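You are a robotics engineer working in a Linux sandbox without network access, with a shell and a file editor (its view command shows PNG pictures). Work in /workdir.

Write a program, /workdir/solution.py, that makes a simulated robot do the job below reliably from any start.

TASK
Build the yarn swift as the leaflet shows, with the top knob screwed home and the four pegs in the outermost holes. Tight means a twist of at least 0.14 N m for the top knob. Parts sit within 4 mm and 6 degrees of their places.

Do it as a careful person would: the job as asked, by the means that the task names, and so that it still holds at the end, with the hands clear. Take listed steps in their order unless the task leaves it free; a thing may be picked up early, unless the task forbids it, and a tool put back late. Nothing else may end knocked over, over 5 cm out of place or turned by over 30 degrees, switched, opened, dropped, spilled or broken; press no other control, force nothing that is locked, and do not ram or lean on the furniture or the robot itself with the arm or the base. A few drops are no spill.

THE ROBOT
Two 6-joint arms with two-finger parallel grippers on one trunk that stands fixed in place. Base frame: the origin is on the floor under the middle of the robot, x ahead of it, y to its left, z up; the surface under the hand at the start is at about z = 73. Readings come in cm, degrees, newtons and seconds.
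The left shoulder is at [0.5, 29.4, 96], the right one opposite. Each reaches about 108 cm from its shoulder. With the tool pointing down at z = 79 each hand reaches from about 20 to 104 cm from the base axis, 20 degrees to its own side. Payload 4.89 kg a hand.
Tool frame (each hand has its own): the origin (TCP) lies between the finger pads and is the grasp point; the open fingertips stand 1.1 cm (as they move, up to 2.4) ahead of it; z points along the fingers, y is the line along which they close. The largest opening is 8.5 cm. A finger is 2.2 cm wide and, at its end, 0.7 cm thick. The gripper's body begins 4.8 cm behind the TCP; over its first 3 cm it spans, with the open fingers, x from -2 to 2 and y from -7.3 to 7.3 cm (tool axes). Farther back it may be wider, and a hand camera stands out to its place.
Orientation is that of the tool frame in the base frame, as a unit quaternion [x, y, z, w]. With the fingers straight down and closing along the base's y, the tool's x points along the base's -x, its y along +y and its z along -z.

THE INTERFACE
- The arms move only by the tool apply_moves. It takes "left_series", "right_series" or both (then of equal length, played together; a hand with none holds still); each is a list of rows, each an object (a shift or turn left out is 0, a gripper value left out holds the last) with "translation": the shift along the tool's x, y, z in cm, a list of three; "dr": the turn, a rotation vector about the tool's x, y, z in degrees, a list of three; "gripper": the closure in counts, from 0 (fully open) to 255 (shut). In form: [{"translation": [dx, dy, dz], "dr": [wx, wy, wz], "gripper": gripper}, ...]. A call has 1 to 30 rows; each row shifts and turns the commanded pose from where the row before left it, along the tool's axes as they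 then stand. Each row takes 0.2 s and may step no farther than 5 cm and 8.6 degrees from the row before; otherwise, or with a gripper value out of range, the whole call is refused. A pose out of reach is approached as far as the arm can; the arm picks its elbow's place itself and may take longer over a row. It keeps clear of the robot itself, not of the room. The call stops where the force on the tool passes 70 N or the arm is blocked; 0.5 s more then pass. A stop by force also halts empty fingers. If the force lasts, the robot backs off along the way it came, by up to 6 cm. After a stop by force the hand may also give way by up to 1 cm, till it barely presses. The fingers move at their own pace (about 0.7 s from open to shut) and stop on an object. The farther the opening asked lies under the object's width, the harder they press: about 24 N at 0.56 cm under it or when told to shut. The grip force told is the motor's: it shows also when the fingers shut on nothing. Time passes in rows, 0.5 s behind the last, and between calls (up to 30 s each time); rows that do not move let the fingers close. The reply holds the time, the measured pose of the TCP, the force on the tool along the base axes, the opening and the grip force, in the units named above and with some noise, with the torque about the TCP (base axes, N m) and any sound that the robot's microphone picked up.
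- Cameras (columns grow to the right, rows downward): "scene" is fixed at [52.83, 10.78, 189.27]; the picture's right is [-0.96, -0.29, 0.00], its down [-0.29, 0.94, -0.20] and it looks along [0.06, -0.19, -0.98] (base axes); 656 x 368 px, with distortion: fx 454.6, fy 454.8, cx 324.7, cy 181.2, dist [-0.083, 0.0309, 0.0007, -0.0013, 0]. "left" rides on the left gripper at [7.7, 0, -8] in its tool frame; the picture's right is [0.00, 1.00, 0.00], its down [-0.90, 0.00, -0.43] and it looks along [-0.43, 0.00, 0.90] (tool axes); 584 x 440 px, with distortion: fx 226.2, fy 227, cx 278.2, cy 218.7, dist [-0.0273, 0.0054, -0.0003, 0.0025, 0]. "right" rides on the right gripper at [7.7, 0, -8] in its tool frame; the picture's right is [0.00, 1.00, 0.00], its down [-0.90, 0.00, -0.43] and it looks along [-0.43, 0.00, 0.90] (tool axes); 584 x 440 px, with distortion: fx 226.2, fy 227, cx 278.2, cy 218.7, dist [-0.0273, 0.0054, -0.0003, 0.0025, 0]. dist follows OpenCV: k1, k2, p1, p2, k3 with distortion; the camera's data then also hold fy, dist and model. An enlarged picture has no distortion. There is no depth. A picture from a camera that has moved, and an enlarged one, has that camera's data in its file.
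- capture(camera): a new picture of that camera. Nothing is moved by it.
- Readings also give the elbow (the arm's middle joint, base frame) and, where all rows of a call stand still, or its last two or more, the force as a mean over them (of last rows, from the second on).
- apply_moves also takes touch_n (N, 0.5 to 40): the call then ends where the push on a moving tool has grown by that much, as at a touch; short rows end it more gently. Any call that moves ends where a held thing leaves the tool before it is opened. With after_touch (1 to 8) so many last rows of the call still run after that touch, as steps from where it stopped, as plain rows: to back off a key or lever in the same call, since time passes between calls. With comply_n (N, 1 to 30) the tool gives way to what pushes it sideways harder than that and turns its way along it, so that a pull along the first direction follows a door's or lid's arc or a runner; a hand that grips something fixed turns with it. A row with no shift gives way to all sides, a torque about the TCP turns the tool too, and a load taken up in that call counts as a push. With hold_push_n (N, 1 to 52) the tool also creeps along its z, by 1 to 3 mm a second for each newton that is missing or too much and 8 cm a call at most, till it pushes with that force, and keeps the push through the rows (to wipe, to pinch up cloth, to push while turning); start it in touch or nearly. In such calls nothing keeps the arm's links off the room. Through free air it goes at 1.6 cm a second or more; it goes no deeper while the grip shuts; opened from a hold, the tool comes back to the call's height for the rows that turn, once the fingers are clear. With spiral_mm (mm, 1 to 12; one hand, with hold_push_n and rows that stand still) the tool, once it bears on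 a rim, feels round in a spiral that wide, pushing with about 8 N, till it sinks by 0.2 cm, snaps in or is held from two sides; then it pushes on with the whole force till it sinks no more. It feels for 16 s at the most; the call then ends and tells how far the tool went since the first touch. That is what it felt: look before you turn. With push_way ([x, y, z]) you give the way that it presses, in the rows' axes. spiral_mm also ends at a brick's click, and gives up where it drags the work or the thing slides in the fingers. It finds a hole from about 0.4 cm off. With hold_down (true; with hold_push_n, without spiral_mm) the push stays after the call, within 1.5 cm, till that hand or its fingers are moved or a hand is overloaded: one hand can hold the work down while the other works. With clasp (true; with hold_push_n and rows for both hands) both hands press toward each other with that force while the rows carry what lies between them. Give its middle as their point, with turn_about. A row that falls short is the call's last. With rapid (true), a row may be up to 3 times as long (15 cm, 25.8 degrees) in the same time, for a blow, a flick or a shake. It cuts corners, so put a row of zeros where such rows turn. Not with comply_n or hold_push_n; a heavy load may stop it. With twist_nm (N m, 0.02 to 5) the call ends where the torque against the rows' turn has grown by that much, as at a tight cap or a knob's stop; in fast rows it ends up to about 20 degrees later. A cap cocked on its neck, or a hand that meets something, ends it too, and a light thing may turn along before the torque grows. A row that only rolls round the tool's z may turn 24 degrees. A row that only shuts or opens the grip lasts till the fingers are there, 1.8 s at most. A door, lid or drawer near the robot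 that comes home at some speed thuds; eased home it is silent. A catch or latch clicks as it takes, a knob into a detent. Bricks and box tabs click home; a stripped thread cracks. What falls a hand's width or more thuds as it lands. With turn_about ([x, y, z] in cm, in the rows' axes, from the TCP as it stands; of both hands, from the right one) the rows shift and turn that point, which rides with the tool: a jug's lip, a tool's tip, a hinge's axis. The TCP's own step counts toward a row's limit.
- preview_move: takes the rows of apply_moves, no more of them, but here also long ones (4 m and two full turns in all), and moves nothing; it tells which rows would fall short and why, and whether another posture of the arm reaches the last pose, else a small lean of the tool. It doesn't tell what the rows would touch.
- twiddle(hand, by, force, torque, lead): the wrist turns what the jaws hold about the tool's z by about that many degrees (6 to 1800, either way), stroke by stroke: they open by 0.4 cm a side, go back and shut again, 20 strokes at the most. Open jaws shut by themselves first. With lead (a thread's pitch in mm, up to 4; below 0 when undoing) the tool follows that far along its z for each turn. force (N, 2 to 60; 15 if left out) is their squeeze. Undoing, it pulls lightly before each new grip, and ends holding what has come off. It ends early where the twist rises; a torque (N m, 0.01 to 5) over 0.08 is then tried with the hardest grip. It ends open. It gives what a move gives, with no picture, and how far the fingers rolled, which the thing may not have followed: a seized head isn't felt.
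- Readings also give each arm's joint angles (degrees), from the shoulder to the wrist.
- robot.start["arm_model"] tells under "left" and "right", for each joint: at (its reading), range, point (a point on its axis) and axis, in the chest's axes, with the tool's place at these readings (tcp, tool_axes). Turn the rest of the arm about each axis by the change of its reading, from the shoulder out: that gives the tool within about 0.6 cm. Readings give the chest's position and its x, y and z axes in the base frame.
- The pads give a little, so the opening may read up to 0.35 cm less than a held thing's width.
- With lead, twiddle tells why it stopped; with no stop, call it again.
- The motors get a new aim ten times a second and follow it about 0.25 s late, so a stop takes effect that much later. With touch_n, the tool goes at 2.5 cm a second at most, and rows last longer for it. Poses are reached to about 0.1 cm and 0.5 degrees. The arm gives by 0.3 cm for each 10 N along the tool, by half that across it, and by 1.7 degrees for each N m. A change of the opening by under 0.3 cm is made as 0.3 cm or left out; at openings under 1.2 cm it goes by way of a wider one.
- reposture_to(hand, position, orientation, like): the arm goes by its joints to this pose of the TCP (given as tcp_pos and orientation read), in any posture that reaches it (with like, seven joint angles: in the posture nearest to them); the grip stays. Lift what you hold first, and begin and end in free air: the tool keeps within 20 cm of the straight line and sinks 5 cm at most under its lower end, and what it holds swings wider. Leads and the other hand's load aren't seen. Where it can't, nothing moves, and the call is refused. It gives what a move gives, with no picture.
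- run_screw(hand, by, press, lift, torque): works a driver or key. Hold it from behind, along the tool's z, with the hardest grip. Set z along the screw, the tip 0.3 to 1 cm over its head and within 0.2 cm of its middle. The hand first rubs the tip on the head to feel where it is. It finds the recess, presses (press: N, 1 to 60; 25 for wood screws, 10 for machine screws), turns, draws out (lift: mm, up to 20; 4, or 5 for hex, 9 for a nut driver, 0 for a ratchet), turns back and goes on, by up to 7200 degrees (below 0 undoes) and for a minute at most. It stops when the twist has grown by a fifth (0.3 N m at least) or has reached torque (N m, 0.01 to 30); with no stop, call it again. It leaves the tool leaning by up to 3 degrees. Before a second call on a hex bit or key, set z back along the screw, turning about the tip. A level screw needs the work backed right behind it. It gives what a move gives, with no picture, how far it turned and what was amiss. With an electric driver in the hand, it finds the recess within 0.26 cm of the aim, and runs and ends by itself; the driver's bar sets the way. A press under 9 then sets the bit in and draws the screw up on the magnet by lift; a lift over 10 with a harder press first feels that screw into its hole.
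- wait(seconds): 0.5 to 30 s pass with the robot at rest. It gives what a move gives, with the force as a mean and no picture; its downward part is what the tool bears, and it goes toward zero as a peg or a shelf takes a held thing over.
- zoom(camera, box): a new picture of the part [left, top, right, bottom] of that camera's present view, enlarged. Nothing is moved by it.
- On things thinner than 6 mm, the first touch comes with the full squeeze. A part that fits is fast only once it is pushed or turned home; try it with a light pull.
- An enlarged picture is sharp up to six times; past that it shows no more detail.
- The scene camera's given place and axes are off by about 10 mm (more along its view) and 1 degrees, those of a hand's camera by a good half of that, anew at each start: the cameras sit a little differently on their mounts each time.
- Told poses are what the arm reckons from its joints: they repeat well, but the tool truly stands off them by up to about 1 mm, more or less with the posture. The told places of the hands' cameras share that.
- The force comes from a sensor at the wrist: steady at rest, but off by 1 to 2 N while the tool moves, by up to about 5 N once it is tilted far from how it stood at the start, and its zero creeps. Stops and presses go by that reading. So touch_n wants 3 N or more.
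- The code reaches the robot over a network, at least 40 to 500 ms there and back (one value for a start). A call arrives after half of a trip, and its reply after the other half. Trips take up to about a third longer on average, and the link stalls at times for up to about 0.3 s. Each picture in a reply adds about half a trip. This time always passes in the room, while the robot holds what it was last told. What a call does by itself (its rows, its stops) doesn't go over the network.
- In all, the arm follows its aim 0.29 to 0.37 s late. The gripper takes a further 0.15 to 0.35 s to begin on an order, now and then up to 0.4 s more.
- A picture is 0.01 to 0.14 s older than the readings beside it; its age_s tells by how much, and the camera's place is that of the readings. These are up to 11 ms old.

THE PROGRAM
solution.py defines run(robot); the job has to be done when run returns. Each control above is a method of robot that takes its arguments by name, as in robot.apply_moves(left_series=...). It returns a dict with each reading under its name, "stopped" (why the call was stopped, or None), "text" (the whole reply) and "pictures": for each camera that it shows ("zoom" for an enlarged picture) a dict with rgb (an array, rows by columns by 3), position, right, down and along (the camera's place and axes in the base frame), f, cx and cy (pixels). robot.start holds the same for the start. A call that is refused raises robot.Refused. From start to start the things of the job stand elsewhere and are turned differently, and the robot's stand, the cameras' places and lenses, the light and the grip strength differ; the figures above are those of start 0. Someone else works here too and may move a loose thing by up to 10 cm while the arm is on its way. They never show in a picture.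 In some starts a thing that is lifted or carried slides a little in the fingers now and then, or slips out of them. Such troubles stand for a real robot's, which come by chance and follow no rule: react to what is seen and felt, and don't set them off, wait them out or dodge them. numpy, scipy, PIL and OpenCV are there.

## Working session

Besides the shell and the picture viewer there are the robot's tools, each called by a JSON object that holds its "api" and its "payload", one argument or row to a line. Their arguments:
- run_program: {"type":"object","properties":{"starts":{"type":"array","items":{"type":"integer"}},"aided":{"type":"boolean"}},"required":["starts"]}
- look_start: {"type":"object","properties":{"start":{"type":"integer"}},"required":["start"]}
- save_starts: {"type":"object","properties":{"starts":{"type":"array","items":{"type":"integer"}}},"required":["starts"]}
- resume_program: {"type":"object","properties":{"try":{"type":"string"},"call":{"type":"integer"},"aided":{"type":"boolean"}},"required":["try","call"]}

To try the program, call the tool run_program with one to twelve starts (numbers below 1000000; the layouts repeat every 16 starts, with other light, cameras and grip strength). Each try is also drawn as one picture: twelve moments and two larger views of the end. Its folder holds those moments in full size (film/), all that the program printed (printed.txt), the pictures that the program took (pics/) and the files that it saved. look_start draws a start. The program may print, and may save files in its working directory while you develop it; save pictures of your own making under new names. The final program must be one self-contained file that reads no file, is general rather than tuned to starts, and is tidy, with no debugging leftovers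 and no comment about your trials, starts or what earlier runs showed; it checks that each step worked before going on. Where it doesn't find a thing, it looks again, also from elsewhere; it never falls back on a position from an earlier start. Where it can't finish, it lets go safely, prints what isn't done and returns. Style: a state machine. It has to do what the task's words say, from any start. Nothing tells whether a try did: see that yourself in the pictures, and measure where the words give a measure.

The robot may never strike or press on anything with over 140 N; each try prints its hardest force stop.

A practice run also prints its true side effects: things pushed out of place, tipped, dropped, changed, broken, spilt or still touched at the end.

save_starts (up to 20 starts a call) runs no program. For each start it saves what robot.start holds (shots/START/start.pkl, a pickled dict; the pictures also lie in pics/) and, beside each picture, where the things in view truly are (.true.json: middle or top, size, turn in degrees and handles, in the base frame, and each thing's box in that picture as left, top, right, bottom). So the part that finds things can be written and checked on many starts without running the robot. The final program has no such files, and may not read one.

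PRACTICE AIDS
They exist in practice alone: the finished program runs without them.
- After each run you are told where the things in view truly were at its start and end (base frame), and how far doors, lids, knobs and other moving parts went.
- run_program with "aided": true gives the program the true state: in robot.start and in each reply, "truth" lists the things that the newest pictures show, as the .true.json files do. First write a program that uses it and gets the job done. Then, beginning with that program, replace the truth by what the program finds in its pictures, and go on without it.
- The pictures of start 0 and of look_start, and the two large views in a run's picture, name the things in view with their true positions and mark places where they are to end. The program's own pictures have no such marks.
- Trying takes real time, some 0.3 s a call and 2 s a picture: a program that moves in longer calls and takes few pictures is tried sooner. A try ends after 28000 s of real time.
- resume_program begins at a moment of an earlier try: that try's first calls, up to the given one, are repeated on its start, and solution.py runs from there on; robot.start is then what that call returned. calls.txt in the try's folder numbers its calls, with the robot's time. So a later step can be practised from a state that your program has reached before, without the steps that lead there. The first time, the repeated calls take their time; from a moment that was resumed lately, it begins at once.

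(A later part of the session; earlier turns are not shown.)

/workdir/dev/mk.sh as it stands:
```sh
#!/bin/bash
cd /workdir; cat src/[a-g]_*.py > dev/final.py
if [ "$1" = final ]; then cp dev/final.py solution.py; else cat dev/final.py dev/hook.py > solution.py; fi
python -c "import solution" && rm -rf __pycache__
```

{"api": "run_program", "payload": {
  "starts": [2,151,157,5,12,1],
  "aided": true
}}

```text
start 2: the program ran to its end; ended at 589 s after 282 calls; force stops 0; side effects: none; picture: runs/045_start2/film.png
truly, at the start (base frame, cm): swift foot middle [75.5, 18.3, 76.8], turned 155.0 degrees; cross foot middle [48.4, -6.0, 74.9], turned -43.0 degrees; spacer middle [36.2, -3.0, 74.9], turned -133.0 degrees; brass washer middle [43.3, -8.6, 74.9], turned -133.0 degrees; swift arm middle [89.9, 30.8, 75.5], turned -62.0 degrees; swift arm middle [95.7, 33.9, 75.5], turned -62.0 degrees; yarn peg middle [31.9, -5.5, 79.7], turned -133.0 degrees; yarn peg middle [36.3, -9.6, 79.7], turned -133.0 degrees; yarn peg middle [40.7, -13.6, 79.7], turned -133.0 degrees; yarn peg middle [45.1, -17.7, 79.7], turned -133.0 degrees; top knob middle [53.1, -26.2, 74.9], turned -156.0 degrees; leaflet middle [83.0, -21.0, 86.3], turned -123.0 degrees; parts board middle [92.8, 32.3, 73.8], turned -152.0 degrees; parts board middle [44.4, -10.3, 74.3], turned -133.0 degrees
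truly, at the end (base frame, cm): swift foot middle [68.7, 15.6, 76.8], turned 141.0 degrees; cross foot middle [68.7, 15.6, 74.1], turned -129.0 degrees; spacer middle [68.7, 15.6, 76.3], turned -127.0 degrees; brass washer middle [68.7, 15.6, 77.6], turned 179.0 degrees; swift arm middle [89.9, 30.8, 75.5], turned -62.0 degrees; swift arm middle [95.7, 33.9, 75.5], turned -62.0 degrees; yarn peg middle [31.9, -5.5, 79.7], turned -133.0 degrees; yarn peg middle [36.3, -9.6, 79.7], turned -133.0 degrees; yarn peg middle [40.7, -13.6, 79.7], turned -133.0 degrees; yarn peg middle [45.1, -17.7, 79.7], turned -133.0 degrees; top knob middle [53.1, -26.2, 74.9], turned -156.0 degrees; parts board middle [44.4, -10.3, 74.3], turned -133.0 degrees; leaflet middle [83.0, -21.0, 86.3], turned -123.0 degrees; parts board middle [92.8, 32.3, 73.8], turned -152.0 degrees
Setback in site: the foot is not where it was.
t 589 calls 283 cpu 103

start 151: the program ran to its end; ended at 522 s after 256 calls; force stops 0; side effects: none; picture: runs/045_start151/film.png
truly, at the start (base frame, cm): swift foot middle [71.7, -7.1, 76.8], turned -57.0 degrees; cross foot middle [46.9, -31.1, 74.9], turned -39.0 degrees; spacer middle [32.0, -25.7, 74.9], turned -35.0 degrees; brass washer middle [42.0, -34.0, 74.9], turned -129.0 degrees; swift arm middle [88.4, 6.0, 75.5], turned -35.0 degrees; swift arm middle [92.2, 11.4, 75.5], turned -35.0 degrees; yarn peg middle [30.4, -31.7, 79.7], turned -129.0 degrees; yarn peg middle [35.0, -35.5, 79.7], turned -129.0 degrees; yarn peg middle [39.7, -39.2, 79.7], turned -129.0 degrees; yarn peg middle [44.4, -43.0, 79.7], turned -129.0 degrees; top knob middle [50.1, -47.8, 75.2], turned -73.0 degrees; parts board middle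 [43.2, -35.6, 74.3], turned -129.0 degrees; leaflet middle [83.6, -38.1, 86.3], turned -131.0 degrees
truly, at the end (base frame, cm): swift foot middle [69.7, -3.0, 76.8], turned -47.0 degrees; cross foot middle [69.7, -3.0, 74.1], turned 43.0 degrees; spacer middle [69.6, -3.0, 76.3], turned -36.0 degrees; brass washer middle [69.6, -3.0, 77.6], turned -98.0 degrees; swift arm middle [88.4, 6.0, 75.5], turned -35.0 degrees; swift arm middle [92.2, 11.4, 75.5], turned -35.0 degrees; yarn peg middle [30.4, -31.7, 79.7], turned -129.0 degrees; yarn peg middle [35.0, -35.5, 79.7], turned -129.0 degrees; yarn peg middle [39.7, -39.2, 79.7], turned -129.0 degrees; yarn peg middle [44.4, -43.0, 79.7], turned -129.0 degrees; top knob middle [50.1, -47.8, 75.2], turned -73.0 degrees; parts board middle [90.3, 8.7, 73.8], turned -125.0 degrees; leaflet middle [83.6, -38.1, 86.3], turned -131.0 degrees
t 522 calls 257 cpu 80

start 157: the program ran to its end; ended at 619 s after 296 calls; force stops 0; side effects: none; picture: runs/045_start157/film.png
truly, at the start (base frame, cm): swift foot middle [49.0, 50.9, 76.8], turned -141.0 degrees; cross foot middle [45.5, 15.1, 74.9], turned -5.0 degrees; spacer middle [28.1, 10.5, 74.6], turned 83.0 degrees; brass washer middle [43.1, 10.0, 74.9], turned -95.0 degrees; swift arm middle [52.4, 74.5, 75.5], turned 5.0 degrees; swift arm middle [51.9, 81.1, 75.5], turned 5.0 degrees; yarn peg middle [32.1, 5.4, 79.7], turned -95.0 degrees; yarn peg middle [38.1, 4.9, 79.7], turned -95.0 degrees; yarn peg middle [44.1, 4.3, 79.7], turned -95.0 degrees; yarn peg middle [50.1, 3.8, 79.7], turned -95.0 degrees; top knob middle [60.8, -1.3, 74.9], turned 171.0 degrees; parts board middle [45.0, 9.3, 74.3], turned -95.0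 degrees
truly, at the end (base frame, cm): swift foot middle [43.5, 47.4, 76.8], turned -167.0 degrees; cross foot middle [43.5, 47.4, 74.1], turned -77.0 degrees; spacer middle [43.5, 47.4, 76.3], turned 86.0 degrees; brass washer middle [43.5, 47.4, 77.6], turned -85.0 degrees; swift arm middle [52.4, 74.5, 75.5], turned 5.0 degrees; swift arm middle [51.9, 81.1, 75.5], turned 5.0 degrees; yarn peg middle [32.1, 5.4, 79.7], turned -95.0 degrees; yarn peg middle [38.1, 4.9, 79.7], turned -95.0 degrees; yarn peg middle [44.1, 4.3, 79.7], turned -95.0 degrees; yarn peg middle [50.1, 3.8, 79.7], turned -95.0 degrees; top knob middle [60.8, -1.3, 74.9], turned 171.0 degrees; leaflet middle [79.7, 33.4, 86.3], turned -101.0 degrees; parts board middle [45.0, 9.3, 74.3], turned -95.0 degrees; parts board middle [52.2, 77.8, 73.8], turned -85.0 degrees
Setback in site: the foot is not where it was.
t 618 calls 297 cpu 104

start 5: the program ran to its end; ended at 474 s after 248 calls; force stops 0; side effects: none; picture: runs/045_start5/film.png
truly, at the start (base frame, cm): swift foot middle [67.4, 5.3, 76.8], turned -68.0 degrees; cross foot middle [50.5, -5.6, 74.9], turned -51.0 degrees; spacer middle [38.4, 6.2, 74.6], turned -175.0 degrees; brass washer middle [45.2, -7.4, 74.9], turned -141.0 degrees; swift arm middle [88.5, 30.8, 75.5], turned -59.0 degrees; swift arm middle [94.2, 34.3, 75.5], turned -59.0 degrees; yarn peg middle [34.3, -2.7, 79.7], turned -141.0 degrees; yarn peg middle [38.1, -7.4, 79.7], turned -141.0 degrees; yarn peg middle [41.8, -12.0, 79.7], turned -141.0 degrees; yarn peg middle [45.6, -16.7, 79.7], turned -141.0 degrees; top knob middle [49.3, -22.2, 75.2], turned 166.0 degrees; parts board middle [46.0, -9.2, 74.3],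 turned -141.0 degrees; leaflet middle [87.2, -13.9, 86.3], turned -128.0 degrees; parts board middle [91.4, 32.6, 73.8], turned -149.0 degrees
truly, at the end (base frame, cm): swift foot middle [61.4, 9.5, 76.8], turned -49.0 degrees; cross foot middle [61.4, 9.5, 74.1], turned -139.0 degrees; spacer middle [61.3, 9.4, 76.3], turned -176.0 degrees; brass washer middle [61.4, 9.4, 77.6], turned -132.0 degrees; swift arm middle [88.5, 30.8, 75.5], turned -59.0 degrees; swift arm middle [94.2, 34.3, 75.5], turned -59.0 degrees; yarn peg middle [34.3, -2.7, 79.7], turned -141.0 degrees; yarn peg middle [38.1, -7.4, 79.7], turned -141.0 degrees; yarn peg middle [41.8, -12.0, 79.7], turned -141.0 degrees; yarn peg middle [45.6, -16.7, 79.7], turned -141.0 degrees; top knob middle [49.3, -22.2, 75.2], turned 166.0 degrees; parts board middle [46.0, -9.2, 74.3], turned -141.0 degrees; leaflet middle [87.2, -13.9, 86.3], turned -128.0 degrees
t 474 calls 249 cpu 83

start 12: the program ran to its end; ended at 537 s after 273 calls; force stops 0; side effects: none; picture: runs/045_start12/film.png
truly, at the start (base frame, cm): swift foot middle [68.4, 6.8, 76.8], turned 103.0 degrees; cross foot middle [59.2, -17.9, 74.6], turned -41.0 degrees; spacer middle [38.2, 5.0, 74.9], turned 118.0 degrees; brass washer middle [43.1, -8.4, 74.9], turned -139.0 degrees; swift arm middle [88.1, 27.7, 75.5], turned -31.0 degrees; swift arm middle [91.5, 33.4, 75.5], turned -31.0 degrees; yarn peg middle [32.0, -4.2, 79.7], turned -139.0 degrees; yarn peg middle [36.0, -8.7, 79.7], turned -139.0 degrees; yarn peg middle [39.9, -13.2, 79.7], turned -139.0 degrees; yarn peg middle [43.9, -17.7, 79.7], turned -139.0 degrees; top knob middle [50.8, -20.3, 75.2], turned -139.0 degrees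; parts board middle [44.0, -10.3, 74.3], turned -139.0 degrees; leaflet middle [96.0, -12.4, 86.3], turned -138.0 degrees
truly, at the end (base frame, cm): swift foot middle [66.4, 8.8, 76.8], turned 103.0 degrees; cross foot middle [66.4, 8.8, 74.1], turned 13.0 degrees; spacer middle [66.4, 8.8, 76.3], turned 116.0 degrees; brass washer middle [66.4, 8.8, 77.6], turned -161.0 degrees; swift arm middle [88.1, 27.7, 75.5], turned -31.0 degrees; swift arm middle [91.5, 33.4, 75.5], turned -31.0 degrees; yarn peg middle [32.0, -4.2, 79.7], turned -139.0 degrees; yarn peg middle [36.0, -8.7, 79.7], turned -139.0 degrees; yarn peg middle [39.9, -13.2, 79.7], turned -139.0 degrees; yarn peg middle [43.9, -17.7, 79.7], turned -139.0 degrees; top knob middle [50.8, -20.3, 75.2], turned -139.0 degrees; parts board middle [89.8, 30.5, 73.8], turned -121.0 degrees; parts board middle [44.0, -10.3, 74.3], turned -139.0 degrees; leaflet middle [96.0, -12.4, 86.3], turned -138.0 degrees
t 537 calls 274 cpu 85

start 1: the program ran to its end; ended at 604 s after 296 calls; force stops 0; side effects: none; picture: runs/045_start1/film.png
truly, at the start (base frame, cm): swift foot middle [73.2, 18.2, 76.8], turned -14.0 degrees; cross foot middle [69.5, -16.2, 74.9], turned 0.0 degrees; spacer middle [52.9, -18.4, 74.7], turned -20.0 degrees; brass washer middle [67.5, -21.5, 74.9], turned -90.0 degrees; swift arm middle [70.1, 38.3, 75.5], turned 1.0 degrees; swift arm middle [75.0, 46.8, 75.5], turned 0.0 degrees; yarn peg middle [57.0, -27.0, 79.7], turned -90.0 degrees; yarn peg middle [63.0, -27.0, 79.7], turned -90.0 degrees; yarn peg middle [69.0, -27.0, 79.7], turned -90.0 degrees; yarn peg middle [75.0, -27.0, 79.7], turned -90.0 degrees; top knob middle [85.4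, -26.7, 75.2], turned 46.0 degrees; parts board middle [69.5, -22.0, 74.3], turned -90.0 degrees; parts board middle [75.0, 43.5, 73.8], turned -90.0 degrees; leaflet middle [107.5, 11.0, 86.3], turned -90.0 degrees
truly, at the end (base frame, cm): swift foot middle [69.3, 14.2, 76.8], turned -14.0 degrees; cross foot middle [69.3, 14.2, 74.1], turned -104.0 degrees; spacer middle [69.2, 14.2, 76.3], turned -85.0 degrees; brass washer middle [69.3, 14.2, 77.6], turned -171.0 degrees; swift arm middle [70.1, 38.3, 75.5], turned 1.0 degrees; swift arm middle [75.0, 46.8, 75.5], turned 0.0 degrees; yarn peg middle [57.0, -27.0, 79.7], turned -90.0 degrees; yarn peg middle [63.0, -27.0, 79.7], turned -90.0 degrees; yarn peg middle [69.0, -27.0, 79.7], turned -90.0 degrees; yarn peg middle [75.0, -27.0, 79.7], turned -90.0 degrees; top knob middle [85.4, -26.7, 75.2], turned 46.0 degrees; parts board middle [69.5, -22.0, 74.3], turned -90.0 degrees; parts board middle [75.0, 43.5, 73.8], turned -90.0 degrees; leaflet middle [107.5, 11.0, 86.3], turned -90.0 degrees
Setback in pick: the cross foot is not where it was.
t 604 calls 297 cpu 95
```

```bash
cd /workdir; for r in runs/045*; do echo == $r; grep -A1 "took washer" $r/trace.txt | cut -c12-140;  grep -B4 "PLACE washer" $r/trace.txt | cut -c12-130 | head -4; done; for r in 045_start2 045_start157; do grep -B4 -A6 "Setback in site" runs/$r/trace.txt | cut -c1-130 | grep -v "RECOVER\|SEARCH\| ! "; done
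```

```text
== runs/045_start1
  took washer right ang [-142.84 19.66 -0.05] w3.21
  hold washer q0.72 at [67.56 -21.57 78.94] y-143 l2.2 E[0.06 -0.07 0.14] tl0 in [0.03 -0.04 2.00]
  refit foot q0.80 at [69.31 14.16 76.97] y166 l0.0 E[0.01 -0.04 0.17] tl0 dy-0.1
  hold washer q0.73 at [69.35 14.15 81.74] y136 l0.5 E[0.05 -0.05 0.24] tl5 in [0.13 -0.02 1.89]
  refit foot q0.82 at [69.32 14.15 76.97] y166 l0.0 E[0.02 -0.05 0.17] tl0 dy-0.1
   apply r z79.81 F[-1.0, 0.4, 1.0] w3.21 stopped in row 15 (right hand): the forc
== runs/045_start12
  took washer left ang [169.08 19.76 0.16] w3.21
  hold washer q0.72 at [43.19 -8.53 78.97] y169 l2.8 E[0.09 -0.03 0.07] tl0 in [-0.16 0.00 1.99]
  refit foot q0.81 at [66.43 8.74 76.86] y103 l0.0 E[0.03 -0.06 0.06] tl0 dy-0.1
  hold washer q0.70 at [66.36 8.72 81.53] y148 l0.9 E[0.16 -0.08 -0.07] tl2 in [-0.29 0.02 2.08]
  refit foot q0.82 at [66.44 8.76 76.85] y103 l0.0 E[0.04 -0.04 0.05] tl0 dy-0.1
   apply l z79.80 F[0.7, -0.7, 0.7] w3.21 stopped in row 15 (left hand): the force
== runs/045_start151
  took washer right ang [178.70 19.70 -0.12] w3.19
  hold washer q0.69 at [42.07 -34.01 78.82] y179 l0.7 E[0.07 -0.01 -0.08] tl0 in [-0.10 -0.05 1.97]
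  refit foot q0.68 at [69.71 -3.03 76.87] y133 l0.0 E[0.01 -0.03 0.07] tl0 dy-0.2
  hold washer q0.69 at [69.67 -3.05 81.66] y-152 l0.8 E[-0.03 -0.05 0.26] tl3 in [0.08 -0.01 1.72]
  refit foot q0.71 at [69.71 -3.04 76.87] y133 l0.0 E[0.01 -0.04 0.07] tl0 dy-0.2
   apply r z79.70 F[-0.2, 0.6, 2.2] w3.19 stopped in row 15 (right hand): the forc
== runs/045_start157
  took washer left ang [-147.79 19.84 0.26] w3.20
  hold washer q0.68 at [43.12 10.07 78.85] y-148 l2.0 E[0.02 0.07 -0.05] tl0 in [-0.11 -0.01 2.06]
  refit foot q0.78 at [43.50 47.50 76.84] y13 l0.0 E[-0.00 0.10 0.04] tl0 dy-0.1
  hold washer q0.66 at [43.46 47.46 81.65] y-137 l0.6 E[0.06 0.06 -0.05] tl2 in [-0.13 -0.00 2.10]
  refit foot q0.80 at [43.49 47.49 76.85] y13 l0.0 E[-0.01 0.09 0.05] tl0 dy-0.1
   apply l z79.64 F[0.0, -0.5, 0.4] w3.20 stopped in row 15 (left hand): the force
== runs/045_start2
  took washer right ang [175.05 20.16 0.30] w3.19
  hold washer q0.71 at [43.40 -8.56 79.04] y175 l0.8 E[0.00 -0.06 0.04] tl0 in [-0.11 -0.04 2.04]
  refit foot q0.79 at [68.73 15.61 76.87] y141 l0.0 E[0.03 0.01 0.07] tl0 dy-0.2
  hold washer q0.72 at [68.70 15.56 81.54] y126 l0.6 E[-0.00 0.06 0.14] tl6 in [0.00 0.01 1.94]
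  refit foot q0.85 at [68.74 15.60 76.89] y141 l0.0 E[0.04 0.00 0.09] tl0 dy-0.2
   apply r z79.76 F[0.1, 0.1, 1.2] w3.19 stopped in row 14 (right hand): the forc
== runs/045_start5
  took washer left ang [167.14 19.84 -0.20] w3.20
  hold washer q0.75 at [45.10 -7.34 79.06] y167 l2.2 E[-0.10 0.06 0.16] tl0 in [-0.07 0.05 1.95]
  refit foot q0.79 at [61.29 9.50 76.94] y131 l0.0 E[-0.11 0.00 0.14] tl0 dy0.1
  hold washer q0.75 at [61.25 9.47 81.76] y176 l0.7 E[-0.15 -0.03 0.16] tl4 in [-0.00 0.03 1.90]
  refit foot q0.79 at [61.29 9.47 76.93] y131 l0.0 E[-0.11 -0.03 0.13] tl0 dy0.1
   apply l z79.71 F[0.2, 0.0, 0.1] w3.20 stopped in row 15 (left hand): the force
 103   261    apply l z79.39 F[-0.2, 0.2, 0.3] w5.62 
 106   264 > Setback in site: the foot is not where it was.
 116   293   ident swift foot q0.68 at [72.75 13.55 76.79] y156 l0.2 E[0.05 -0.05 -0.01] tl0 dy0.6; left 0
 124   309   refit foot q0.71 at [72.73 13.57 76.83] y156 l0.0 E[0.03 -0.03 0.03] tl0 dy0.6
 127   319    apply l z79.33 F[0.1, -0.1, 0.4] w5.62 
 132   325   refit foot q0.74 at [72.72 13.55 76.86] y156 l0.0 E[0.02 -0.05 0.06] tl0 dy0.6
 130   328    apply l z79.40 F[0.0, -0.1, 0.6] w5.66 
 135   334 > Setback in site: the foot is not where it was.
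 145   362   ident swift foot q0.58 at [43.50 47.44 76.74] y38 l0.2 E[-0.10 0.14 -0.06] tl0 dy-0.9; left 0
 153   376   refit foot q0.68 at [43.56 47.38 76.81] y38 l0.0 E[-0.04 0.08 0.01] tl0 dy-0.9
 156   387    apply l z79.31 F[0.3, -0.1, 1.0] w5.66 
 158   388   refit foot q0.69 at [43.56 47.39 76.80] y38 l0.0 E[-0.04 0.09 0.00] tl0 dy-0.9
```

```bash
cd /workdir; dev/mk.sh final; awk 'length>110{print FILENAME": "FNR}' solution.py; grep -n "#" solution.py; python -m pyflakes solution.py 2>&1 | head; wc -l solution.py; rm -rf dev/src_046; cp -r src dev/src_046; df -h /workdir | tail -1
```

```text
28:# ---------------------------------------------------------------- geometry
112:# ---------------------------------------------------------------- shapes
422:# ---------------------------------------------------------------- pictures
531:# ---------------------------------------------------------------- fitting shapes to pictures
533:# How far a guess may be off, along and about the shape's own axes.
539:# The quality of a fit that confirms a known pose, and of one that stands by itself.
624:# ---------------------------------------------------------------- finding shapes in pictures
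759:# ---------------------------------------------------------------- the robot
985:# ---------------------------------------------------------------- the parts and the room
989:PAST_BLOCKS = 52.5  # the least angle to the washer's two blocks at which the pads miss their corners
1449:        holes = np.maximum(holes, 121 - holes)  # nearer than 27 is as bad as farther than 94
1513:# ---------------------------------------------------------------- looking and handling
1870:# ---------------------------------------------------------------- the job
python3.13: No module named pyflakes
2322 solution.py
/dev/vda        252G   13G   69G  17% /
```

{"api": "run_program", "payload": {
  "starts": [176,177,178,179,180,181,183,184,187,188,190,191]
}}

```text
start 176: the program ran to its end; ended at 1703 s after 833 calls; force stops 0; side effects: none; picture: runs/046_start176/film.png
truly, at the start (base frame, cm): swift foot middle [74.1, -0.8, 76.8], turned -100.0 degrees; cross foot middle [45.8, -23.4, 74.9], turned -43.0 degrees; spacer middle [43.7, -30.2, 74.9], turned 37.0 degrees; brass washer middle [40.7, -25.9, 74.9], turned -133.0 degrees; swift arm middle [94.2, 11.3, 75.5], turned -48.0 degrees; swift arm middle [99.2, 15.7, 75.5], turned -48.0 degrees; yarn peg middle [29.3, -22.8, 79.7], turned -133.0 degrees; yarn peg middle [33.7, -26.9, 79.7], turned -133.0 degrees; yarn peg middle [38.1, -31.0, 79.7], turned -133.0 degrees; yarn peg middle [42.5, -35.1, 79.7], turned -133.0 degrees; top knob middle [51.2, -40.5, 75.2], turned 48.0 degrees; parts board middle [41.8, -27.6, 74.3], turned -133.0 degrees; parts board middle [96.7, 13.5, 73.8], turned -138.0 degrees; leaflet middle [84.2, -35.9, 86.3], turned -139.0 degrees
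truly, at the end (base frame, cm): swift foot middle [70.1, 3.1, 76.8], turned -100.0 degrees; cross foot middle [70.1, 3.1, 74.1], turned -10.0 degrees; spacer middle [70.1, 3.1, 76.3], turned -4.0 degrees; swift arm middle [70.0, 3.1, 78.7], turned -54.0 degrees; swift arm middle [70.0, 3.1, 78.7], turned 36.0 degrees; yarn peg middle [54.1, -8.2, 83.7], turned -128.0 degrees; yarn peg middle [58.7, 19.0, 83.7], turned -129.0 degrees; yarn peg middle [85.9, 14.5, 83.7], turned -127.0 degrees; yarn peg middle [81.4, -12.7, 83.7], turned -129.0 degrees; top knob middle [70.1, 3.1, 81.1], turned 60.0 degrees
The foot stands ready.
The cross foot is on.
Setback in pick: the spacer slipped out of the fingers.
The spacer is on.
The washer is on.
Setback in pick: the lower arm slipped out of the fingers.
The lower arm is on.
The upper arm is on.
The knob is on.
The knob is tight.
The peg in the lower arm is on.
The peg in the lower arm is on.
Both pegs of the lower arm are home.
The peg in the upper arm is on.
The peg in the upper arm is on.
Both pegs of the upper arm are home.
The yarn swift is built.

start 177: the program ran to its end; ended at 1652 s after 823 calls; force stops 0; side effects: none; picture: runs/046_start177/film.png
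truly, at the start (base frame, cm): swift foot middle [73.2, 18.2, 76.8], turned -14.0 degrees; cross foot middle [69.5, -16.2, 74.9], turned 0.0 degrees; spacer middle [52.9, -18.4, 74.7], turned -20.0 degrees; brass washer middle [67.5, -21.5, 74.9], turned -90.0 degrees; swift arm middle [70.1, 38.3, 75.5], turned 1.0 degrees; swift arm middle [75.0, 46.8, 75.5], turned 0.0 degrees; yarn peg middle [57.0, -27.0, 79.7], turned -90.0 degrees; yarn peg middle [63.0, -27.0, 79.7], turned -90.0 degrees; yarn peg middle [69.0, -27.0, 79.7], turned -90.0 degrees; yarn peg middle [75.0, -27.0, 79.7], turned -90.0 degrees; top knob middle [85.4, -26.7, 75.2], turned 46.0 degrees; parts board middle [69.5, -22.0, 74.3], turned -90.0 degrees; parts board middle [75.0, 43.5, 73.8], turned -90.0 degrees; leaflet middle [107.5, 11.0, 86.3], turned -90.0 degrees
truly, at the end (base frame, cm): swift foot middle [69.1, 14.1, 76.8], turned -15.0 degrees; cross foot middle [69.1, 14.1, 74.1], turned -105.0 degrees; spacer middle [69.1, 14.2, 76.3], turned -62.0 degrees; brass washer middle [69.0, 14.1, 77.6], turned 144.0 degrees; swift arm middle [69.1, 14.2, 78.7], turned 31.0 degrees; swift arm middle [69.0, 14.1, 78.7], turned -59.0 degrees; yarn peg middle [59.0, 30.8, 83.7], turned -88.0 degrees; yarn peg middle [85.8, 24.2, 83.7], turned -89.0 degrees; yarn peg middle [52.4, 4.1, 83.7], turned -90.0 degrees; yarn peg middle [79.1, -2.6, 83.7], turned -88.0 degrees; top knob middle [69.1, 14.1, 81.1], turned 54.0 degrees
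The foot stands ready.
The cross foot is on.
The spacer is on.
The washer is on.
The lower arm is on.
The upper arm is on.
The knob is on.
The knob is tight.
The peg in the lower arm is on.
The peg in the lower arm is on.
Both pegs of the lower arm are home.
The peg in the upper arm is on.
The peg in the upper arm is on.
Both pegs of the upper arm are home.
The yarn swift is built.

start 178: the program ran to its end; ended at 2079 s after 877 calls; force stops 0; side effects: none; picture: runs/046_start178/film.png
truly, at the start (base frame, cm): swift foot middle [75.5, 18.3, 76.8], turned 155.0 degrees; cross foot middle [48.4, -6.0, 74.9], turned -43.0 degrees; spacer middle [36.2, -3.0, 74.9], turned -133.0 degrees; brass washer middle [43.3, -8.6, 74.9], turned -133.0 degrees; swift arm middle [89.9, 30.8, 75.5], turned -62.0 degrees; swift arm middle [95.7, 33.9, 75.5], turned -62.0 degrees; yarn peg middle [31.9, -5.5, 79.7], turned -133.0 degrees; yarn peg middle [36.3, -9.6, 79.7], turned -133.0 degrees; yarn peg middle [40.7, -13.6, 79.7], turned -133.0 degrees; yarn peg middle [45.1, -17.7, 79.7], turned -133.0 degrees; top knob middle [53.1, -26.2, 74.9], turned -156.0 degrees; leaflet middle [83.0, -21.0, 86.3], turned -123.0 degrees; parts board middle [44.4, -10.3, 74.3], turned -133.0 degrees
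truly, at the end (base frame, cm): swift foot middle [71.5, 20.2, 76.8], turned 151.0 degrees; cross foot middle [71.5, 20.2, 74.1], turned -119.0 degrees; spacer middle [71.5, 20.2, 76.3], turned -131.0 degrees; brass washer middle [71.5, 20.2, 77.6], turned 158.0 degrees; swift arm middle [71.5, 20.2, 78.7], turned 15.0 degrees; swift arm middle [71.4, 20.2, 78.7], turned -75.0 degrees; yarn peg middle [90.3, 25.2, 83.7], turned 151.0 degrees; yarn peg middle [76.4, 1.4, 83.7], turned -133.0 degrees; yarn peg middle [52.6, 15.2, 83.7], turned -132.0 degrees; yarn peg middle [66.4, 39.1, 83.7], turned -133.0 degrees; top knob middle [71.5, 20.2, 81.1], turned -153.0 degrees
The foot stands ready.
Setback in pick: the cross foot slipped out of the fingers.
The cross foot is on.
The spacer is on.
The washer is on.
Setback in place: the lower arm slipped out of the fingers.
The lower arm is on.
The upper arm is on.
The knob is on.
The knob is tight.
The peg in the lower arm is on.
The peg in the lower arm is on.
Both pegs of the lower arm are home.
The peg in the upper arm is on.
The peg in the upper arm is on.
Both pegs of the upper arm are home.
The yarn swift is built.

start 179: the program ran to its end; ended at 1638 s after 803 calls; force stops 0; side effects: none; picture: runs/046_start179/film.png
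truly, at the start (base frame, cm): swift foot middle [69.7, 14.3, 76.8], turned -34.0 degrees; cross foot middle [50.1, -6.2, 74.9], turned -45.0 degrees; spacer middle [38.1, -2.6, 74.9], turned -135.0 degrees; brass washer middle [44.9, -8.5, 74.9], turned -135.0 degrees; swift arm middle [87.8, 30.4, 75.0], turned -67.0 degrees; swift arm middle [96.6, 35.7, 75.5], turned -53.0 degrees; yarn peg middle [33.6, -4.9, 79.7], turned -135.0 degrees; yarn peg middle [37.8, -9.1, 79.7], turned -135.0 degrees; yarn peg middle [42.0, -13.4, 79.7], turned -135.0 degrees; yarn peg middle [46.3, -17.7, 79.7], turned -135.0 degrees; top knob middle [52.1, -18.6, 75.2], turned 67.0 degrees; parts board middle [46.0, -10.3, 74.3], turned -135.0 degrees; leaflet middle [86.1, -13.1, 86.3], turned -134.0 degrees
truly, at the end (base frame, cm): swift foot middle [67.7, 14.2, 76.8], turned -40.0 degrees; cross foot middle [67.7, 14.2, 74.1], turned -130.0 degrees; spacer middle [67.6, 14.2, 76.3], turned -26.0 degrees; brass washer middle [67.7, 14.1, 77.6], turned -168.0 degrees; swift arm middle [67.7, 14.1, 78.7], turned 6.0 degrees; swift arm middle [67.7, 14.1, 78.7], turned -84.0 degrees; yarn peg middle [69.6, -5.3, 83.7], turned -131.0 degrees; yarn peg middle [87.2, 16.0, 83.7], turned -131.0 degrees; yarn peg middle [48.3, 12.3, 83.7], turned -130.0 degrees; yarn peg middle [65.8, 33.5, 83.7], turned -130.0 degrees; top knob middle [67.7, 14.2, 81.1], turned 80.0 degrees
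The foot stands ready.
The cross foot is on.
The spacer is on.
The washer is on.
The lower arm is on.
Setback in pick: the upper arm slipped out of the fingers.
The upper arm is on.
The knob is on.
The knob is tight.
The peg in the lower arm is on.
The peg in the lower arm is on.
Both pegs of the lower arm are home.
The peg in the upper arm is on.
The peg in the upper arm is on.
Both pegs of the upper arm are home.
The yarn swift is built.

start 180: the program ran to its end; ended at 1495 s after 785 calls; force stops 0; side effects: none; picture: runs/046_start180/film.png
truly, at the start (base frame, cm): swift foot middle [61.9, -4.8, 76.8], turned 47.0 degrees; cross foot middle [48.3, -14.6, 74.9], turned -45.0 degrees; spacer middle [36.3, -11.1, 74.9], turned -135.0 degrees; brass washer middle [43.1, -17.0, 74.9], turned -135.0 degrees; swift arm middle [94.5, 24.2, 75.5], turned -38.0 degrees; swift arm middle [98.6, 29.4, 75.5], turned -38.0 degrees; yarn peg middle [31.8, -13.4, 79.7], turned -135.0 degrees; yarn peg middle [36.1, -17.7, 79.7], turned -135.0 degrees; yarn peg middle [40.3, -21.9, 79.7], turned -135.0 degrees; yarn peg middle [44.5, -26.2, 79.7], turned -135.0 degrees; top knob middle [50.5, -34.6, 75.2], turned 170.0 degrees; leaflet middle [86.4, -24.3, 86.3], turned -139.0 degrees
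truly, at the end (base frame, cm): swift foot middle [62.1, -4.9, 76.8], turned 42.0 degrees; cross foot middle [62.1, -4.9, 74.1], turned -48.0 degrees; spacer middle [62.1, -4.9, 76.3], turned -142.0 degrees; brass washer middle [62.1, -4.9, 77.6], turned -149.0 degrees; swift arm middle [62.1, -4.9, 78.7], turned -95.0 degrees; swift arm middle [62.1, -4.9, 78.7], turned 175.0 degrees; yarn peg middle [81.5, -6.7, 83.7], turned -140.0 degrees; yarn peg middle [60.3, -24.3, 83.7], turned -141.0 degrees; yarn peg middle [64.0, 14.5, 83.7], turned -138.0 degrees; yarn peg middle [42.7, -3.0, 83.7], turned -139.0 degrees; top knob middle [62.1, -4.9, 81.1], turned 171.0 degrees
The foot stands ready.
The cross foot is on.
The spacer is on.
The washer is on.
The lower arm is on.
The upper arm is on.
The knob is on.
The knob is tight.
The peg in the lower arm is on.
The peg in the lower arm is on.
Both pegs of the lower arm are home.
The peg in the upper arm is on.
The peg in the upper arm is on.
Both pegs of the upper arm are home.
The yarn swift is built.

start 181: the program ran to its end; ended at 1744 s after 858 calls; force stops 0; side effects: none; picture: runs/046_start181/film.png
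truly, at the start (base frame, cm): swift foot middle [67.4, 5.3, 76.8], turned -68.0 degrees; cross foot middle [50.5, -5.6, 74.9], turned -51.0 degrees; spacer middle [38.4, 6.2, 74.6], turned -175.0 degrees; brass washer middle [45.2, -7.4, 74.9], turned -141.0 degrees; swift arm middle [88.5, 30.8, 75.5], turned -59.0 degrees; swift arm middle [94.2, 34.3, 75.5], turned -59.0 degrees; yarn peg middle [34.3, -2.7, 79.7], turned -141.0 degrees; yarn peg middle [38.1, -7.4, 79.7], turned -141.0 degrees; yarn peg middle [41.8, -12.0, 79.7], turned -141.0 degrees; yarn peg middle [45.6, -16.7, 79.7], turned -141.0 degrees; top knob middle [49.3, -22.2, 75.2], turned 166.0 degrees; leaflet middle [87.2, -13.9, 86.3], turned -128.0 degrees; parts board middle [46.0, -9.2, 74.3], turned -141.0 degrees; parts board middle [91.4, 32.6, 73.8], turned -149.0 degrees
truly, at the end (base frame, cm): swift foot middle [61.5, 11.3, 76.8], turned -44.0 degrees; cross foot middle [61.6, 11.3, 74.1], turned -133.0 degrees; spacer middle [61.6, 11.3, 76.3], turned -172.0 degrees; brass washer middle [61.6, 11.2, 77.6], turned 142.0 degrees; swift arm middle [61.5, 11.2, 78.7], turned 1.0 degrees; swift arm middle [61.5, 11.2, 78.7], turned -89.0 degrees; yarn peg middle [61.8, -8.3, 83.7], turned -140.0 degrees; yarn peg middle [81.0, 11.6, 83.7], turned -140.0 degrees; yarn peg middle [42.0, 10.9, 83.7], turned -142.0 degrees; yarn peg middle [61.2, 30.7, 83.7], turned -145.0 degrees; top knob middle [61.5, 11.2, 81.1], turned 174.0 degrees
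The foot stands ready.
Setback in place: the cross foot slipped out of the fingers.
The cross foot is on.
The spacer is on.
The washer is on.
The lower arm is on.
Setback in pick: the upper arm slipped out of the fingers.
The upper arm is on.
The knob is on.
The knob is tight.
The peg in the lower arm is on.
The peg in the lower arm is on.
Both pegs of the lower arm are home.
The peg in the upper arm is on.
The peg in the upper arm is on.
Both pegs of the upper arm are home.
The yarn swift is built.

start 183: the program ran to its end; ended at 1768 s after 792 calls; force stops 0; side effects: none; picture: runs/046_start183/film.png
truly, at the start (base frame, cm): swift foot middle [71.7, -7.1, 76.8], turned -57.0 degrees; cross foot middle [46.9, -31.1, 74.9], turned -39.0 degrees; spacer middle [32.0, -25.7, 74.9], turned -35.0 degrees; brass washer middle [42.0, -34.0, 74.9], turned -129.0 degrees; swift arm middle [88.4, 6.0, 75.5], turned -35.0 degrees; swift arm middle [92.2, 11.4, 75.5], turned -35.0 degrees; yarn peg middle [30.4, -31.7, 79.7], turned -129.0 degrees; yarn peg middle [35.0, -35.5, 79.7], turned -129.0 degrees; yarn peg middle [39.7, -39.2, 79.7], turned -129.0 degrees; yarn peg middle [44.4, -43.0, 79.7], turned -129.0 degrees; top knob middle [50.1, -47.8, 75.2], turned -73.0 degrees; parts board middle [43.2, -35.6, 74.3], turned -129.0 degrees; leaflet middle [83.6, -38.1, 86.3], turned -131.0 degrees; parts board middle [90.3, 8.7, 73.8], turned -125.0 degrees
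truly, at the end (base frame, cm): swift foot middle [69.9, -3.1, 76.8], turned -48.0 degrees; cross foot middle [69.9, -3.1, 74.1], turned 43.0 degrees; spacer middle [69.9, -3.1, 76.3], turned -44.0 degrees; brass washer middle [69.9, -3.0, 77.6], turned -40.0 degrees; swift arm middle [69.8, -3.0, 78.7], turned -2.0 degrees; swift arm middle [69.8, -3.0, 78.7], turned -92.0 degrees; yarn peg middle [70.5, 16.5, 83.7], turned 139.0 degrees; yarn peg middle [89.3, -3.6, 83.7], turned -56.0 degrees; yarn peg middle [50.3, -2.5, 83.7], turned -132.0 degrees; yarn peg middle [69.2, -22.5, 83.7], turned -130.0 degrees; top knob middle [69.9, -3.1, 81.1], turned -67.0 degrees; parts board middle [43.2, -35.6, 74.3], turned -129.0 degrees
The foot stands ready.
The cross foot is on.
The spacer is on.
The washer is on.
The lower arm is on.
The upper arm is on.
The knob is on.
The knob is tight.
The peg in the lower arm is on.
The peg in the lower arm is on.
Both pegs of the lower arm are home.
The peg in the upper arm is on.
The peg in the upper arm is on.
Both pegs of the upper arm are home.
The yarn swift is built.

start 184: the program ran to its end; ended at 1160 s after 446 calls; force stops 0; side effects: none; picture: runs/046_start184/film.png
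truly, at the start (base frame, cm): swift foot middle [75.3, -1.8, 76.8], turned -152.0 degrees; cross foot middle [48.3, -21.7, 74.9], turned -45.0 degrees; spacer middle [33.6, -28.7, 74.6], turned 139.0 degrees; brass washer middle [43.1, -24.0, 74.9], turned -135.0 degrees; swift arm middle [96.1, 15.8, 75.5], turned -30.0 degrees; swift arm middle [99.4, 21.5, 75.5], turned -30.0 degrees; yarn peg middle [31.8, -20.5, 79.7], turned -135.0 degrees; yarn peg middle [36.1, -24.7, 79.7], turned -135.0 degrees; yarn peg middle [40.3, -29.0, 79.7], turned -135.0 degrees; yarn peg middle [44.5, -33.2, 79.7], turned -135.0 degrees; top knob middle [54.9, -41.1, 74.8], turned 29.0 degrees; parts board middle [44.2, -25.8, 74.3], turned -135.0 degrees; leaflet middle [81.7, -29.8, 86.3], turned -140.0 degrees
truly, at the end (base frame, cm): swift foot middle [71.3, 4.3, 76.8], turned -147.0 degrees; cross foot middle [48.8, -21.3, 74.9], turned -39.0 degrees; spacer middle [33.6, -28.7, 74.6], turned 139.0 degrees; brass washer middle [43.2, -24.0, 74.9], turned -135.0 degrees; swift arm middle [96.1, 15.8, 75.5], turned -30.0 degrees; swift arm middle [99.4, 21.5, 75.5], turned -30.0 degrees; yarn peg middle [31.9, -20.5, 79.7], turned -135.0 degrees; yarn peg middle [36.1, -24.7, 79.7], turned -135.0 degrees; yarn peg middle [40.4, -29.0, 79.7], turned -135.0 degrees; yarn peg middle [44.6, -33.2, 79.7], turned -135.0 degrees; top knob middle [54.9, -41.1, 74.8], turned 29.0 degrees
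The foot stands ready.
Setback in pick: the fingers missed the cross foot.
Setback in pick: the cross foot is not where it was.
Setback in pick: the fingers missed the cross foot.
Setback in pick: the cross foot is not where it was.
Setback in pick: the cross foot is not where it was.
Setback in pick: the cross foot is not where it was.
Setback in pick: the cross foot is not where it was.
Setback in pick: the cross foot is not where it was.
Setback in pick: the cross foot is not where it was.
Setback in pick: the fingers missed the cross foot.
Setback in pick: the cross foot is not where it was.
Setback in pick: the fingers missed the cross foot.
Setback in pick: the cross foot is not where it was.
Setback in pick: the cross foot is not where it was.
Setback in pick: the fingers missed the cross foot.
Setback in pick: the cross foot is not where it was.
Not done: cross foot, spacer, washer, lower arm, upper arm, knob, peg in the lower arm, peg in the lower arm, peg in the upper arm, peg in the upper arm.

start 187: the program ran to its end; ended at 1672 s after 805 calls; force stops 0; side effects: none; picture: runs/046_start187/film.png
truly, at the start (base frame, cm): swift foot middle [63.9, -9.7, 76.8], turned 1.0 degrees; cross foot middle [51.8, -21.4, 74.9], turned 139.0 degrees; spacer middle [51.2, -30.0, 74.9], turned -57.0 degrees; brass washer middle [45.3, -23.4, 74.9], turned -137.0 degrees; swift arm middle [95.0, 17.4, 75.5], turned -62.0 degrees; swift arm middle [100.9, 20.5, 75.5], turned -62.0 degrees; yarn peg middle [34.1, -19.4, 79.7], turned -137.0 degrees; yarn peg middle [38.2, -23.8, 79.7], turned -137.0 degrees; yarn peg middle [42.3, -28.2, 79.7], turned -137.0 degrees; yarn peg middle [46.4, -32.6, 79.7], turned -137.0 degrees;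 top knob middle [55.2, -36.5, 75.2], turned 89.0 degrees; leaflet middle [81.5, -32.9, 86.3], turned -130.0 degrees; parts board middle [46.3, -25.2, 74.3], turned -137.0 degrees
truly, at the end (base frame, cm): swift foot middle [71.8, 6.3, 76.8], turned 21.0 degrees; cross foot middle [71.8, 6.3, 74.1], turned 110.0 degrees; spacer middle [71.8, 6.3, 76.3], turned -52.0 degrees; brass washer middle [71.8, 6.3, 77.6], turned -92.0 degrees; swift arm middle [71.8, 6.3, 78.7], turned -115.0 degrees; swift arm middle [71.8, 6.3, 78.7], turned -25.0 degrees; yarn peg middle [89.5, -1.8, 83.7], turned -128.0 degrees; yarn peg middle [80.0, 24.0, 83.7], turned -130.0 degrees; yarn peg middle [63.7, -11.4, 83.7], turned -132.0 degrees; yarn peg middle [54.0, 14.5, 83.7], turned -134.0 degrees; top knob middle [71.8, 6.3, 81.1], turned 104.0 degrees
The foot stands ready.
The cross foot is on.
The spacer is on.
The washer is on.
The lower arm is on.
The upper arm is on.
The knob is on.
The knob is tight.
The peg in the lower arm is on.
The peg in the lower arm is on.
Both pegs of the lower arm are home.
The peg in the upper arm is on.
The peg in the upper arm is on.
Both pegs of the upper arm are home.
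The yarn swift is built.

start 188: the program ran to its end; ended at 1565 s after 797 calls; force stops 0; side effects: none; picture: runs/046_start188/film.png
truly, at the start (base frame, cm): swift foot middle [68.4, 6.8, 76.8], turned 103.0 degrees; cross foot middle [59.2, -17.9, 74.6], turned -41.0 degrees; spacer middle [38.2, 5.0, 74.9], turned 118.0 degrees; brass washer middle [43.1, -8.4, 74.9], turned -139.0 degrees; swift arm middle [88.1, 27.7, 75.5], turned -31.0 degrees; swift arm middle [91.5, 33.4, 75.5], turned -31.0 degrees; yarn peg middle [32.0, -4.2, 79.7], turned -139.0 degrees; yarn peg middle [36.0, -8.7, 79.7], turned -139.0 degrees; yarn peg middle [39.9, -13.2, 79.7], turned -139.0 degrees; yarn peg middle [43.9, -17.7, 79.7], turned -139.0 degrees; top knob middle [50.8, -20.3, 75.2], turned -139.0 degrees
truly, at the end (base frame, cm): swift foot middle [66.3, 10.8, 76.8], turned 118.0 degrees; cross foot middle [66.3, 10.8, 74.1], turned -152.0 degrees; spacer middle [66.3, 10.8, 76.3], turned 114.0 degrees; brass washer middle [66.3, 10.8, 77.6], turned -144.0 degrees; swift arm middle [66.2, 10.8, 78.7], turned -15.0 degrees; swift arm middle [66.2, 10.8, 78.7], turned -105.0 degrees; yarn peg middle [61.0, -8.0, 83.7], turned -140.0 degrees; yarn peg middle [85.0, 5.7, 83.7], turned -139.0 degrees; yarn peg middle [47.4, 15.9, 83.7], turned -142.0 degrees; yarn peg middle [71.3, 29.6, 83.7], turned -142.0 degrees; top knob middle [66.3, 10.8, 81.1], turned -129.0 degrees
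The foot stands ready.
The cross foot is on.
The spacer is on.
The washer is on.
The lower arm is on.
The upper arm is on.
The knob is on.
The knob is tight.
The peg in the lower arm is on.
The peg in the lower arm is on.
Both pegs of the lower arm are home.
The peg in the upper arm is on.
The peg in the upper arm is on.
Both pegs of the upper arm are home.
The yarn swift is built.

start 190: the program ran to its end; ended at 1697 s after 756 calls; force stops 0; side effects: none; picture: runs/046_start190/film.png
truly, at the start (base frame, cm): swift foot middle [70.5, -1.0, 76.8], turned -48.0 degrees; cross foot middle [47.8, -11.2, 74.8], turned 124.0 degrees; spacer middle [59.7, -33.8, 74.7], turned 139.0 degrees; brass washer middle [46.7, -20.5, 74.9], turned -135.0 degrees; swift arm middle [92.6, 18.0, 75.5], turned -48.0 degrees; swift arm middle [97.5, 22.4, 75.5], turned -48.0 degrees; yarn peg middle [35.4, -17.0, 79.7], turned -135.0 degrees; yarn peg middle [39.6, -21.2, 79.7], turned -135.0 degrees; yarn peg middle [43.8, -25.5, 79.7], turned -135.0 degrees; yarn peg middle [48.1, -29.7, 79.7], turned -135.0 degrees; top knob middle [57.7, -24.9, 75.2], turned -54.0 degrees; parts board middle [47.7, -22.3, 74.3], turned -135.0 degrees
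truly, at the end (base frame, cm): swift foot middle [70.4, -1.0, 76.8], turned -48.0 degrees; cross foot middle [70.4, -1.0, 74.1], turned 43.0 degrees; spacer middle [70.4, -1.0, 76.3], turned 86.0 degrees; brass washer middle [70.4, -1.0, 77.6], turned 161.0 degrees; swift arm middle [70.4, -1.0, 78.7], turned 177.0 degrees; swift arm middle [70.4, -1.0, 78.7], turned -93.0 degrees; yarn peg middle [71.3, 18.5, 83.7], turned -139.0 degrees; yarn peg middle [50.9, -0.1, 83.7], turned -137.0 degrees; yarn peg middle [89.8, -1.9, 83.7], turned -109.0 degrees; yarn peg middle [69.5, -20.4, 83.7], turned -138.0 degrees; top knob middle [70.4, -1.0, 81.1], turned -49.0 degrees
The foot stands ready.
The cross foot is on.
The spacer is on.
The washer is on.
The lower arm is on.
The upper arm is on.
The knob is on.
The knob is tight.
The peg in the lower arm is on.
The peg in the lower arm is on.
Both pegs of the lower arm are home.
The peg in the upper arm is on.
The peg in the upper arm is on.
Both pegs of the upper arm are home.
The yarn swift is built.

start 191: the program ran to its end; ended at 1417 s after 578 calls; force stops 0; side effects: none; picture: runs/046_start191/film.png
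truly, at the start (base frame, cm): swift foot middle [63.3, -7.8, 76.8], turned 146.0 degrees; cross foot middle [51.2, -28.1, 74.9], turned -49.0 degrees; spacer middle [33.8, -23.3, 74.9], turned 54.0 degrees; brass washer middle [44.0, -31.4, 74.9], turned -134.0 degrees; swift arm middle [100.7, 16.1, 73.9], turned -57.0 degrees; swift arm middle [92.8, 17.9, 75.5], turned -57.0 degrees; yarn peg middle [32.6, -28.0, 79.7], turned -134.0 degrees; yarn peg middle [36.9, -32.2, 79.7], turned -134.0 degrees; yarn peg middle [41.2, -36.4, 79.7], turned -134.0 degrees; yarn peg middle [45.5, -40.6, 79.7], turned -134.0 degrees; top knob middle [48.1, -36.6, 75.2], turned 117.0 degrees; parts board middle [45.0, -33.1, 74.3], turned -134.0 degrees
truly, at the end (base frame, cm): swift foot middle [63.3, -7.8, 76.8], turned 146.0 degrees; cross foot middle [63.3, -7.8, 74.1], turned 56.0 degrees; spacer middle [63.3, -7.8, 76.3], turned 50.0 degrees; brass washer middle [63.4, -7.8, 77.6], turned -132.0 degrees; swift arm middle [63.3, -7.8, 78.7], turned 11.0 degrees; swift arm middle [62.7, -7.3, 80.3], turned -78.0 degrees; yarn peg middle [32.6, -28.0, 79.7], turned -134.0 degrees; yarn peg middle [36.9, -32.2, 79.7], turned -134.0 degrees; yarn peg middle [41.2, -36.4, 79.7], turned -134.0 degrees; yarn peg middle [45.5, -40.6, 79.7], turned -134.0 degrees; top knob middle [48.1, -36.6, 75.2], turned 117.0 degrees; parts board middle [45.0, -33.1, 74.3], turned -134.0 degrees
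The foot stands ready.
The cross foot is on.
The spacer is on.
The washer is on.
The lower arm is on.
Setback in check: the upper arm is not on the swift.
While searching: the right camera can't get a view.
Setback in pick: no hand can take the upper arm.
Setback in pick: no hand can take the upper arm.
Setback in pick: the upper arm is not where it was.
Setback in pick: the upper arm is not where it was.
Setback in pick: no hand can take the upper arm.
Setback in pick: no hand can take the upper arm.
Setback in pick: no hand can take the upper arm.
Setback in pick: no hand can take the upper arm.
Setback in pick: no hand can take the upper arm.
Setback in pick: no hand can take the upper arm.
Setback in pick: no hand can take the upper arm.
Setback in pick: no hand can take the upper arm.
Setback in pick: no hand can take the upper arm.
Setback in pick: the upper arm is not where it was.
Setback in pick: the upper arm is not where it was.
Not done: upper arm, knob, peg in the lower arm, peg in the lower arm, peg in the upper arm, peg in the upper arm.
```

```bash
cd /workdir; cat dev/pm.py; ls runs/046_start184/pics | grep png | wc -l; ls runs/046_start184/pics | grep png | sed -n 60,130p | tr '\n' ' '; echo; ls runs/046_start191/pics | grep png | wc -l; cat dev/replay.py | head -50
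```

```text
import sys,glob,cv2,numpy as np
run,cols,w=sys.argv[1],int(sys.argv[2]),int(sys.argv[3])
fs={int(f.split('/')[-1].split('_')[0]):f for f in glob.glob(f'/workdir/runs/{run}/pics/*.png')}
ims=[]
for a in sys.argv[4:]:
    ks=[k for k in sorted(fs) if int(a.split('-')[0])<=k<=int(a.split('-')[1])] if '-' in a else [min(fs,key=lambda k:abs(k-int(a)))]
    for k in ks:
        im=cv2.resize(cv2.imread(fs[k]),(w,w*3//4),interpolation=cv2.INTER_AREA); cv2.putText(im,str(k),(3,14),0,.5,(0,255,255),1); ims.append(im)
while len(ims)%cols: ims.append(0*ims[0])
cv2.imwrite('/workdir/dev/m.png',np.vstack([np.hstack(ims[i:i+cols]) for i in range(0,len(ims),cols)]))
163
146_zoom.png 148_zoom.png 150_zoom.png 153_zoom.png 155_zoom.png 157_zoom.png 160_zoom.png 162_zoom.png 164_zoom.png 167_zoom.png 169_zoom.png 171_zoom.png 173_zoom.png 182_zoom.png 198_zoom.png 201_zoom.png 204_zoom.png 206_zoom.png 213_zoom.png 228_zoom.png 230_zoom.png 233_zoom.png 236_zoom.png 238_zoom.png 240_zoom.png 242_zoom.png 245_zoom.png 248_zoom.png 256_zoom.png 271_zoom.png 273_zoom.png 276_zoom.png 279_zoom.png 281_zoom.png 283_zoom.png 285_zoom.png 288_zoom.png 290_zoom.png 294_zoom.png 296_zoom.png 298_zoom.png 300_zoom.png 302_zoom.png 306_zoom.png 308_zoom.png 311_zoom.png 313_zoom.png 315_zoom.png 317_zoom.png 320_zoom.png 323_zoom.png 325_zoom.png 328_zoom.png 330_zoom.png 332_zoom.png 335_zoom.png 337_zoom.png 340_zoom.png 342_zoom.png 345_zoom.png 347_zoom.png 349_zoom.png 352_zoom.png 354_zoom.png 357_zoom.png 359_zoom.png 362_zoom.png 365_zoom.png 367_zoom.png 369_zoom.png 371_zoom.png 
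262
import sys,glob,pickle,os
exec(open('/workdir/dev/vt.py').read())
for f in sorted(glob.glob('/workdir/src/[d-g]_*.py'))+['/workdir/dev/hook.py']: exec(compile(open(f).read(),f,'exec'))
class EndOfLog(Exception): pass
def unpack(r):
    r=dict(r)
    if r.get('pictures'): r['pictures']={k:dict(p,rgb=cv2.imdecode(p['rgb'],1)) for k,p in r['pictures'].items()}
    return r
def loadlog(run):
    L=[]; n=None
    for f in sorted(glob.glob(f'/workdir/runs/{run}/log*.pkl')):
        c=pickle.load(open(f,'rb')); n=n or (250 if int(run[:3])<33 else 125); L+=[('lost',{},{})]*(n*int(f[-6:-4])-len(L))+c
    return L
class Replay:
    class Refused(Exception): pass
    def __init__(s,run,first=0,last=None):
        global RESUME
        s.log=loadlog(run)[:last and last+1]; s.i=0; s.start=unpack(s.log[0][2]); RESUME=pickle.dumps(s.log[0][1]) if s.log[0][0]=='resume' else None
        if first:
            S=pickle.load(open(f'/workdir/runs/{run}/snaps.pkl','rb')); s.i=max(k for k in S if k<=first); RESUME=S[s.i]
    def __getattr__(s,name):
        def call(**k):
            s.i+=1
            while s.i<len(s.log) and s.log[s.i][0]!=name: s.i+=1
            if s.i>=len(s.log): raise EndOfLog()
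            return unpack(s.log[s.i][2])
        return call
def picture(log,i): return list(unpack(log[i][2])['pictures'].values())[0]
def pview(p,mount=np.eye(4),blockers=()):
    v=View(p,mount,blockers); v.rgb=p['rgb']; return v
print=_say
```

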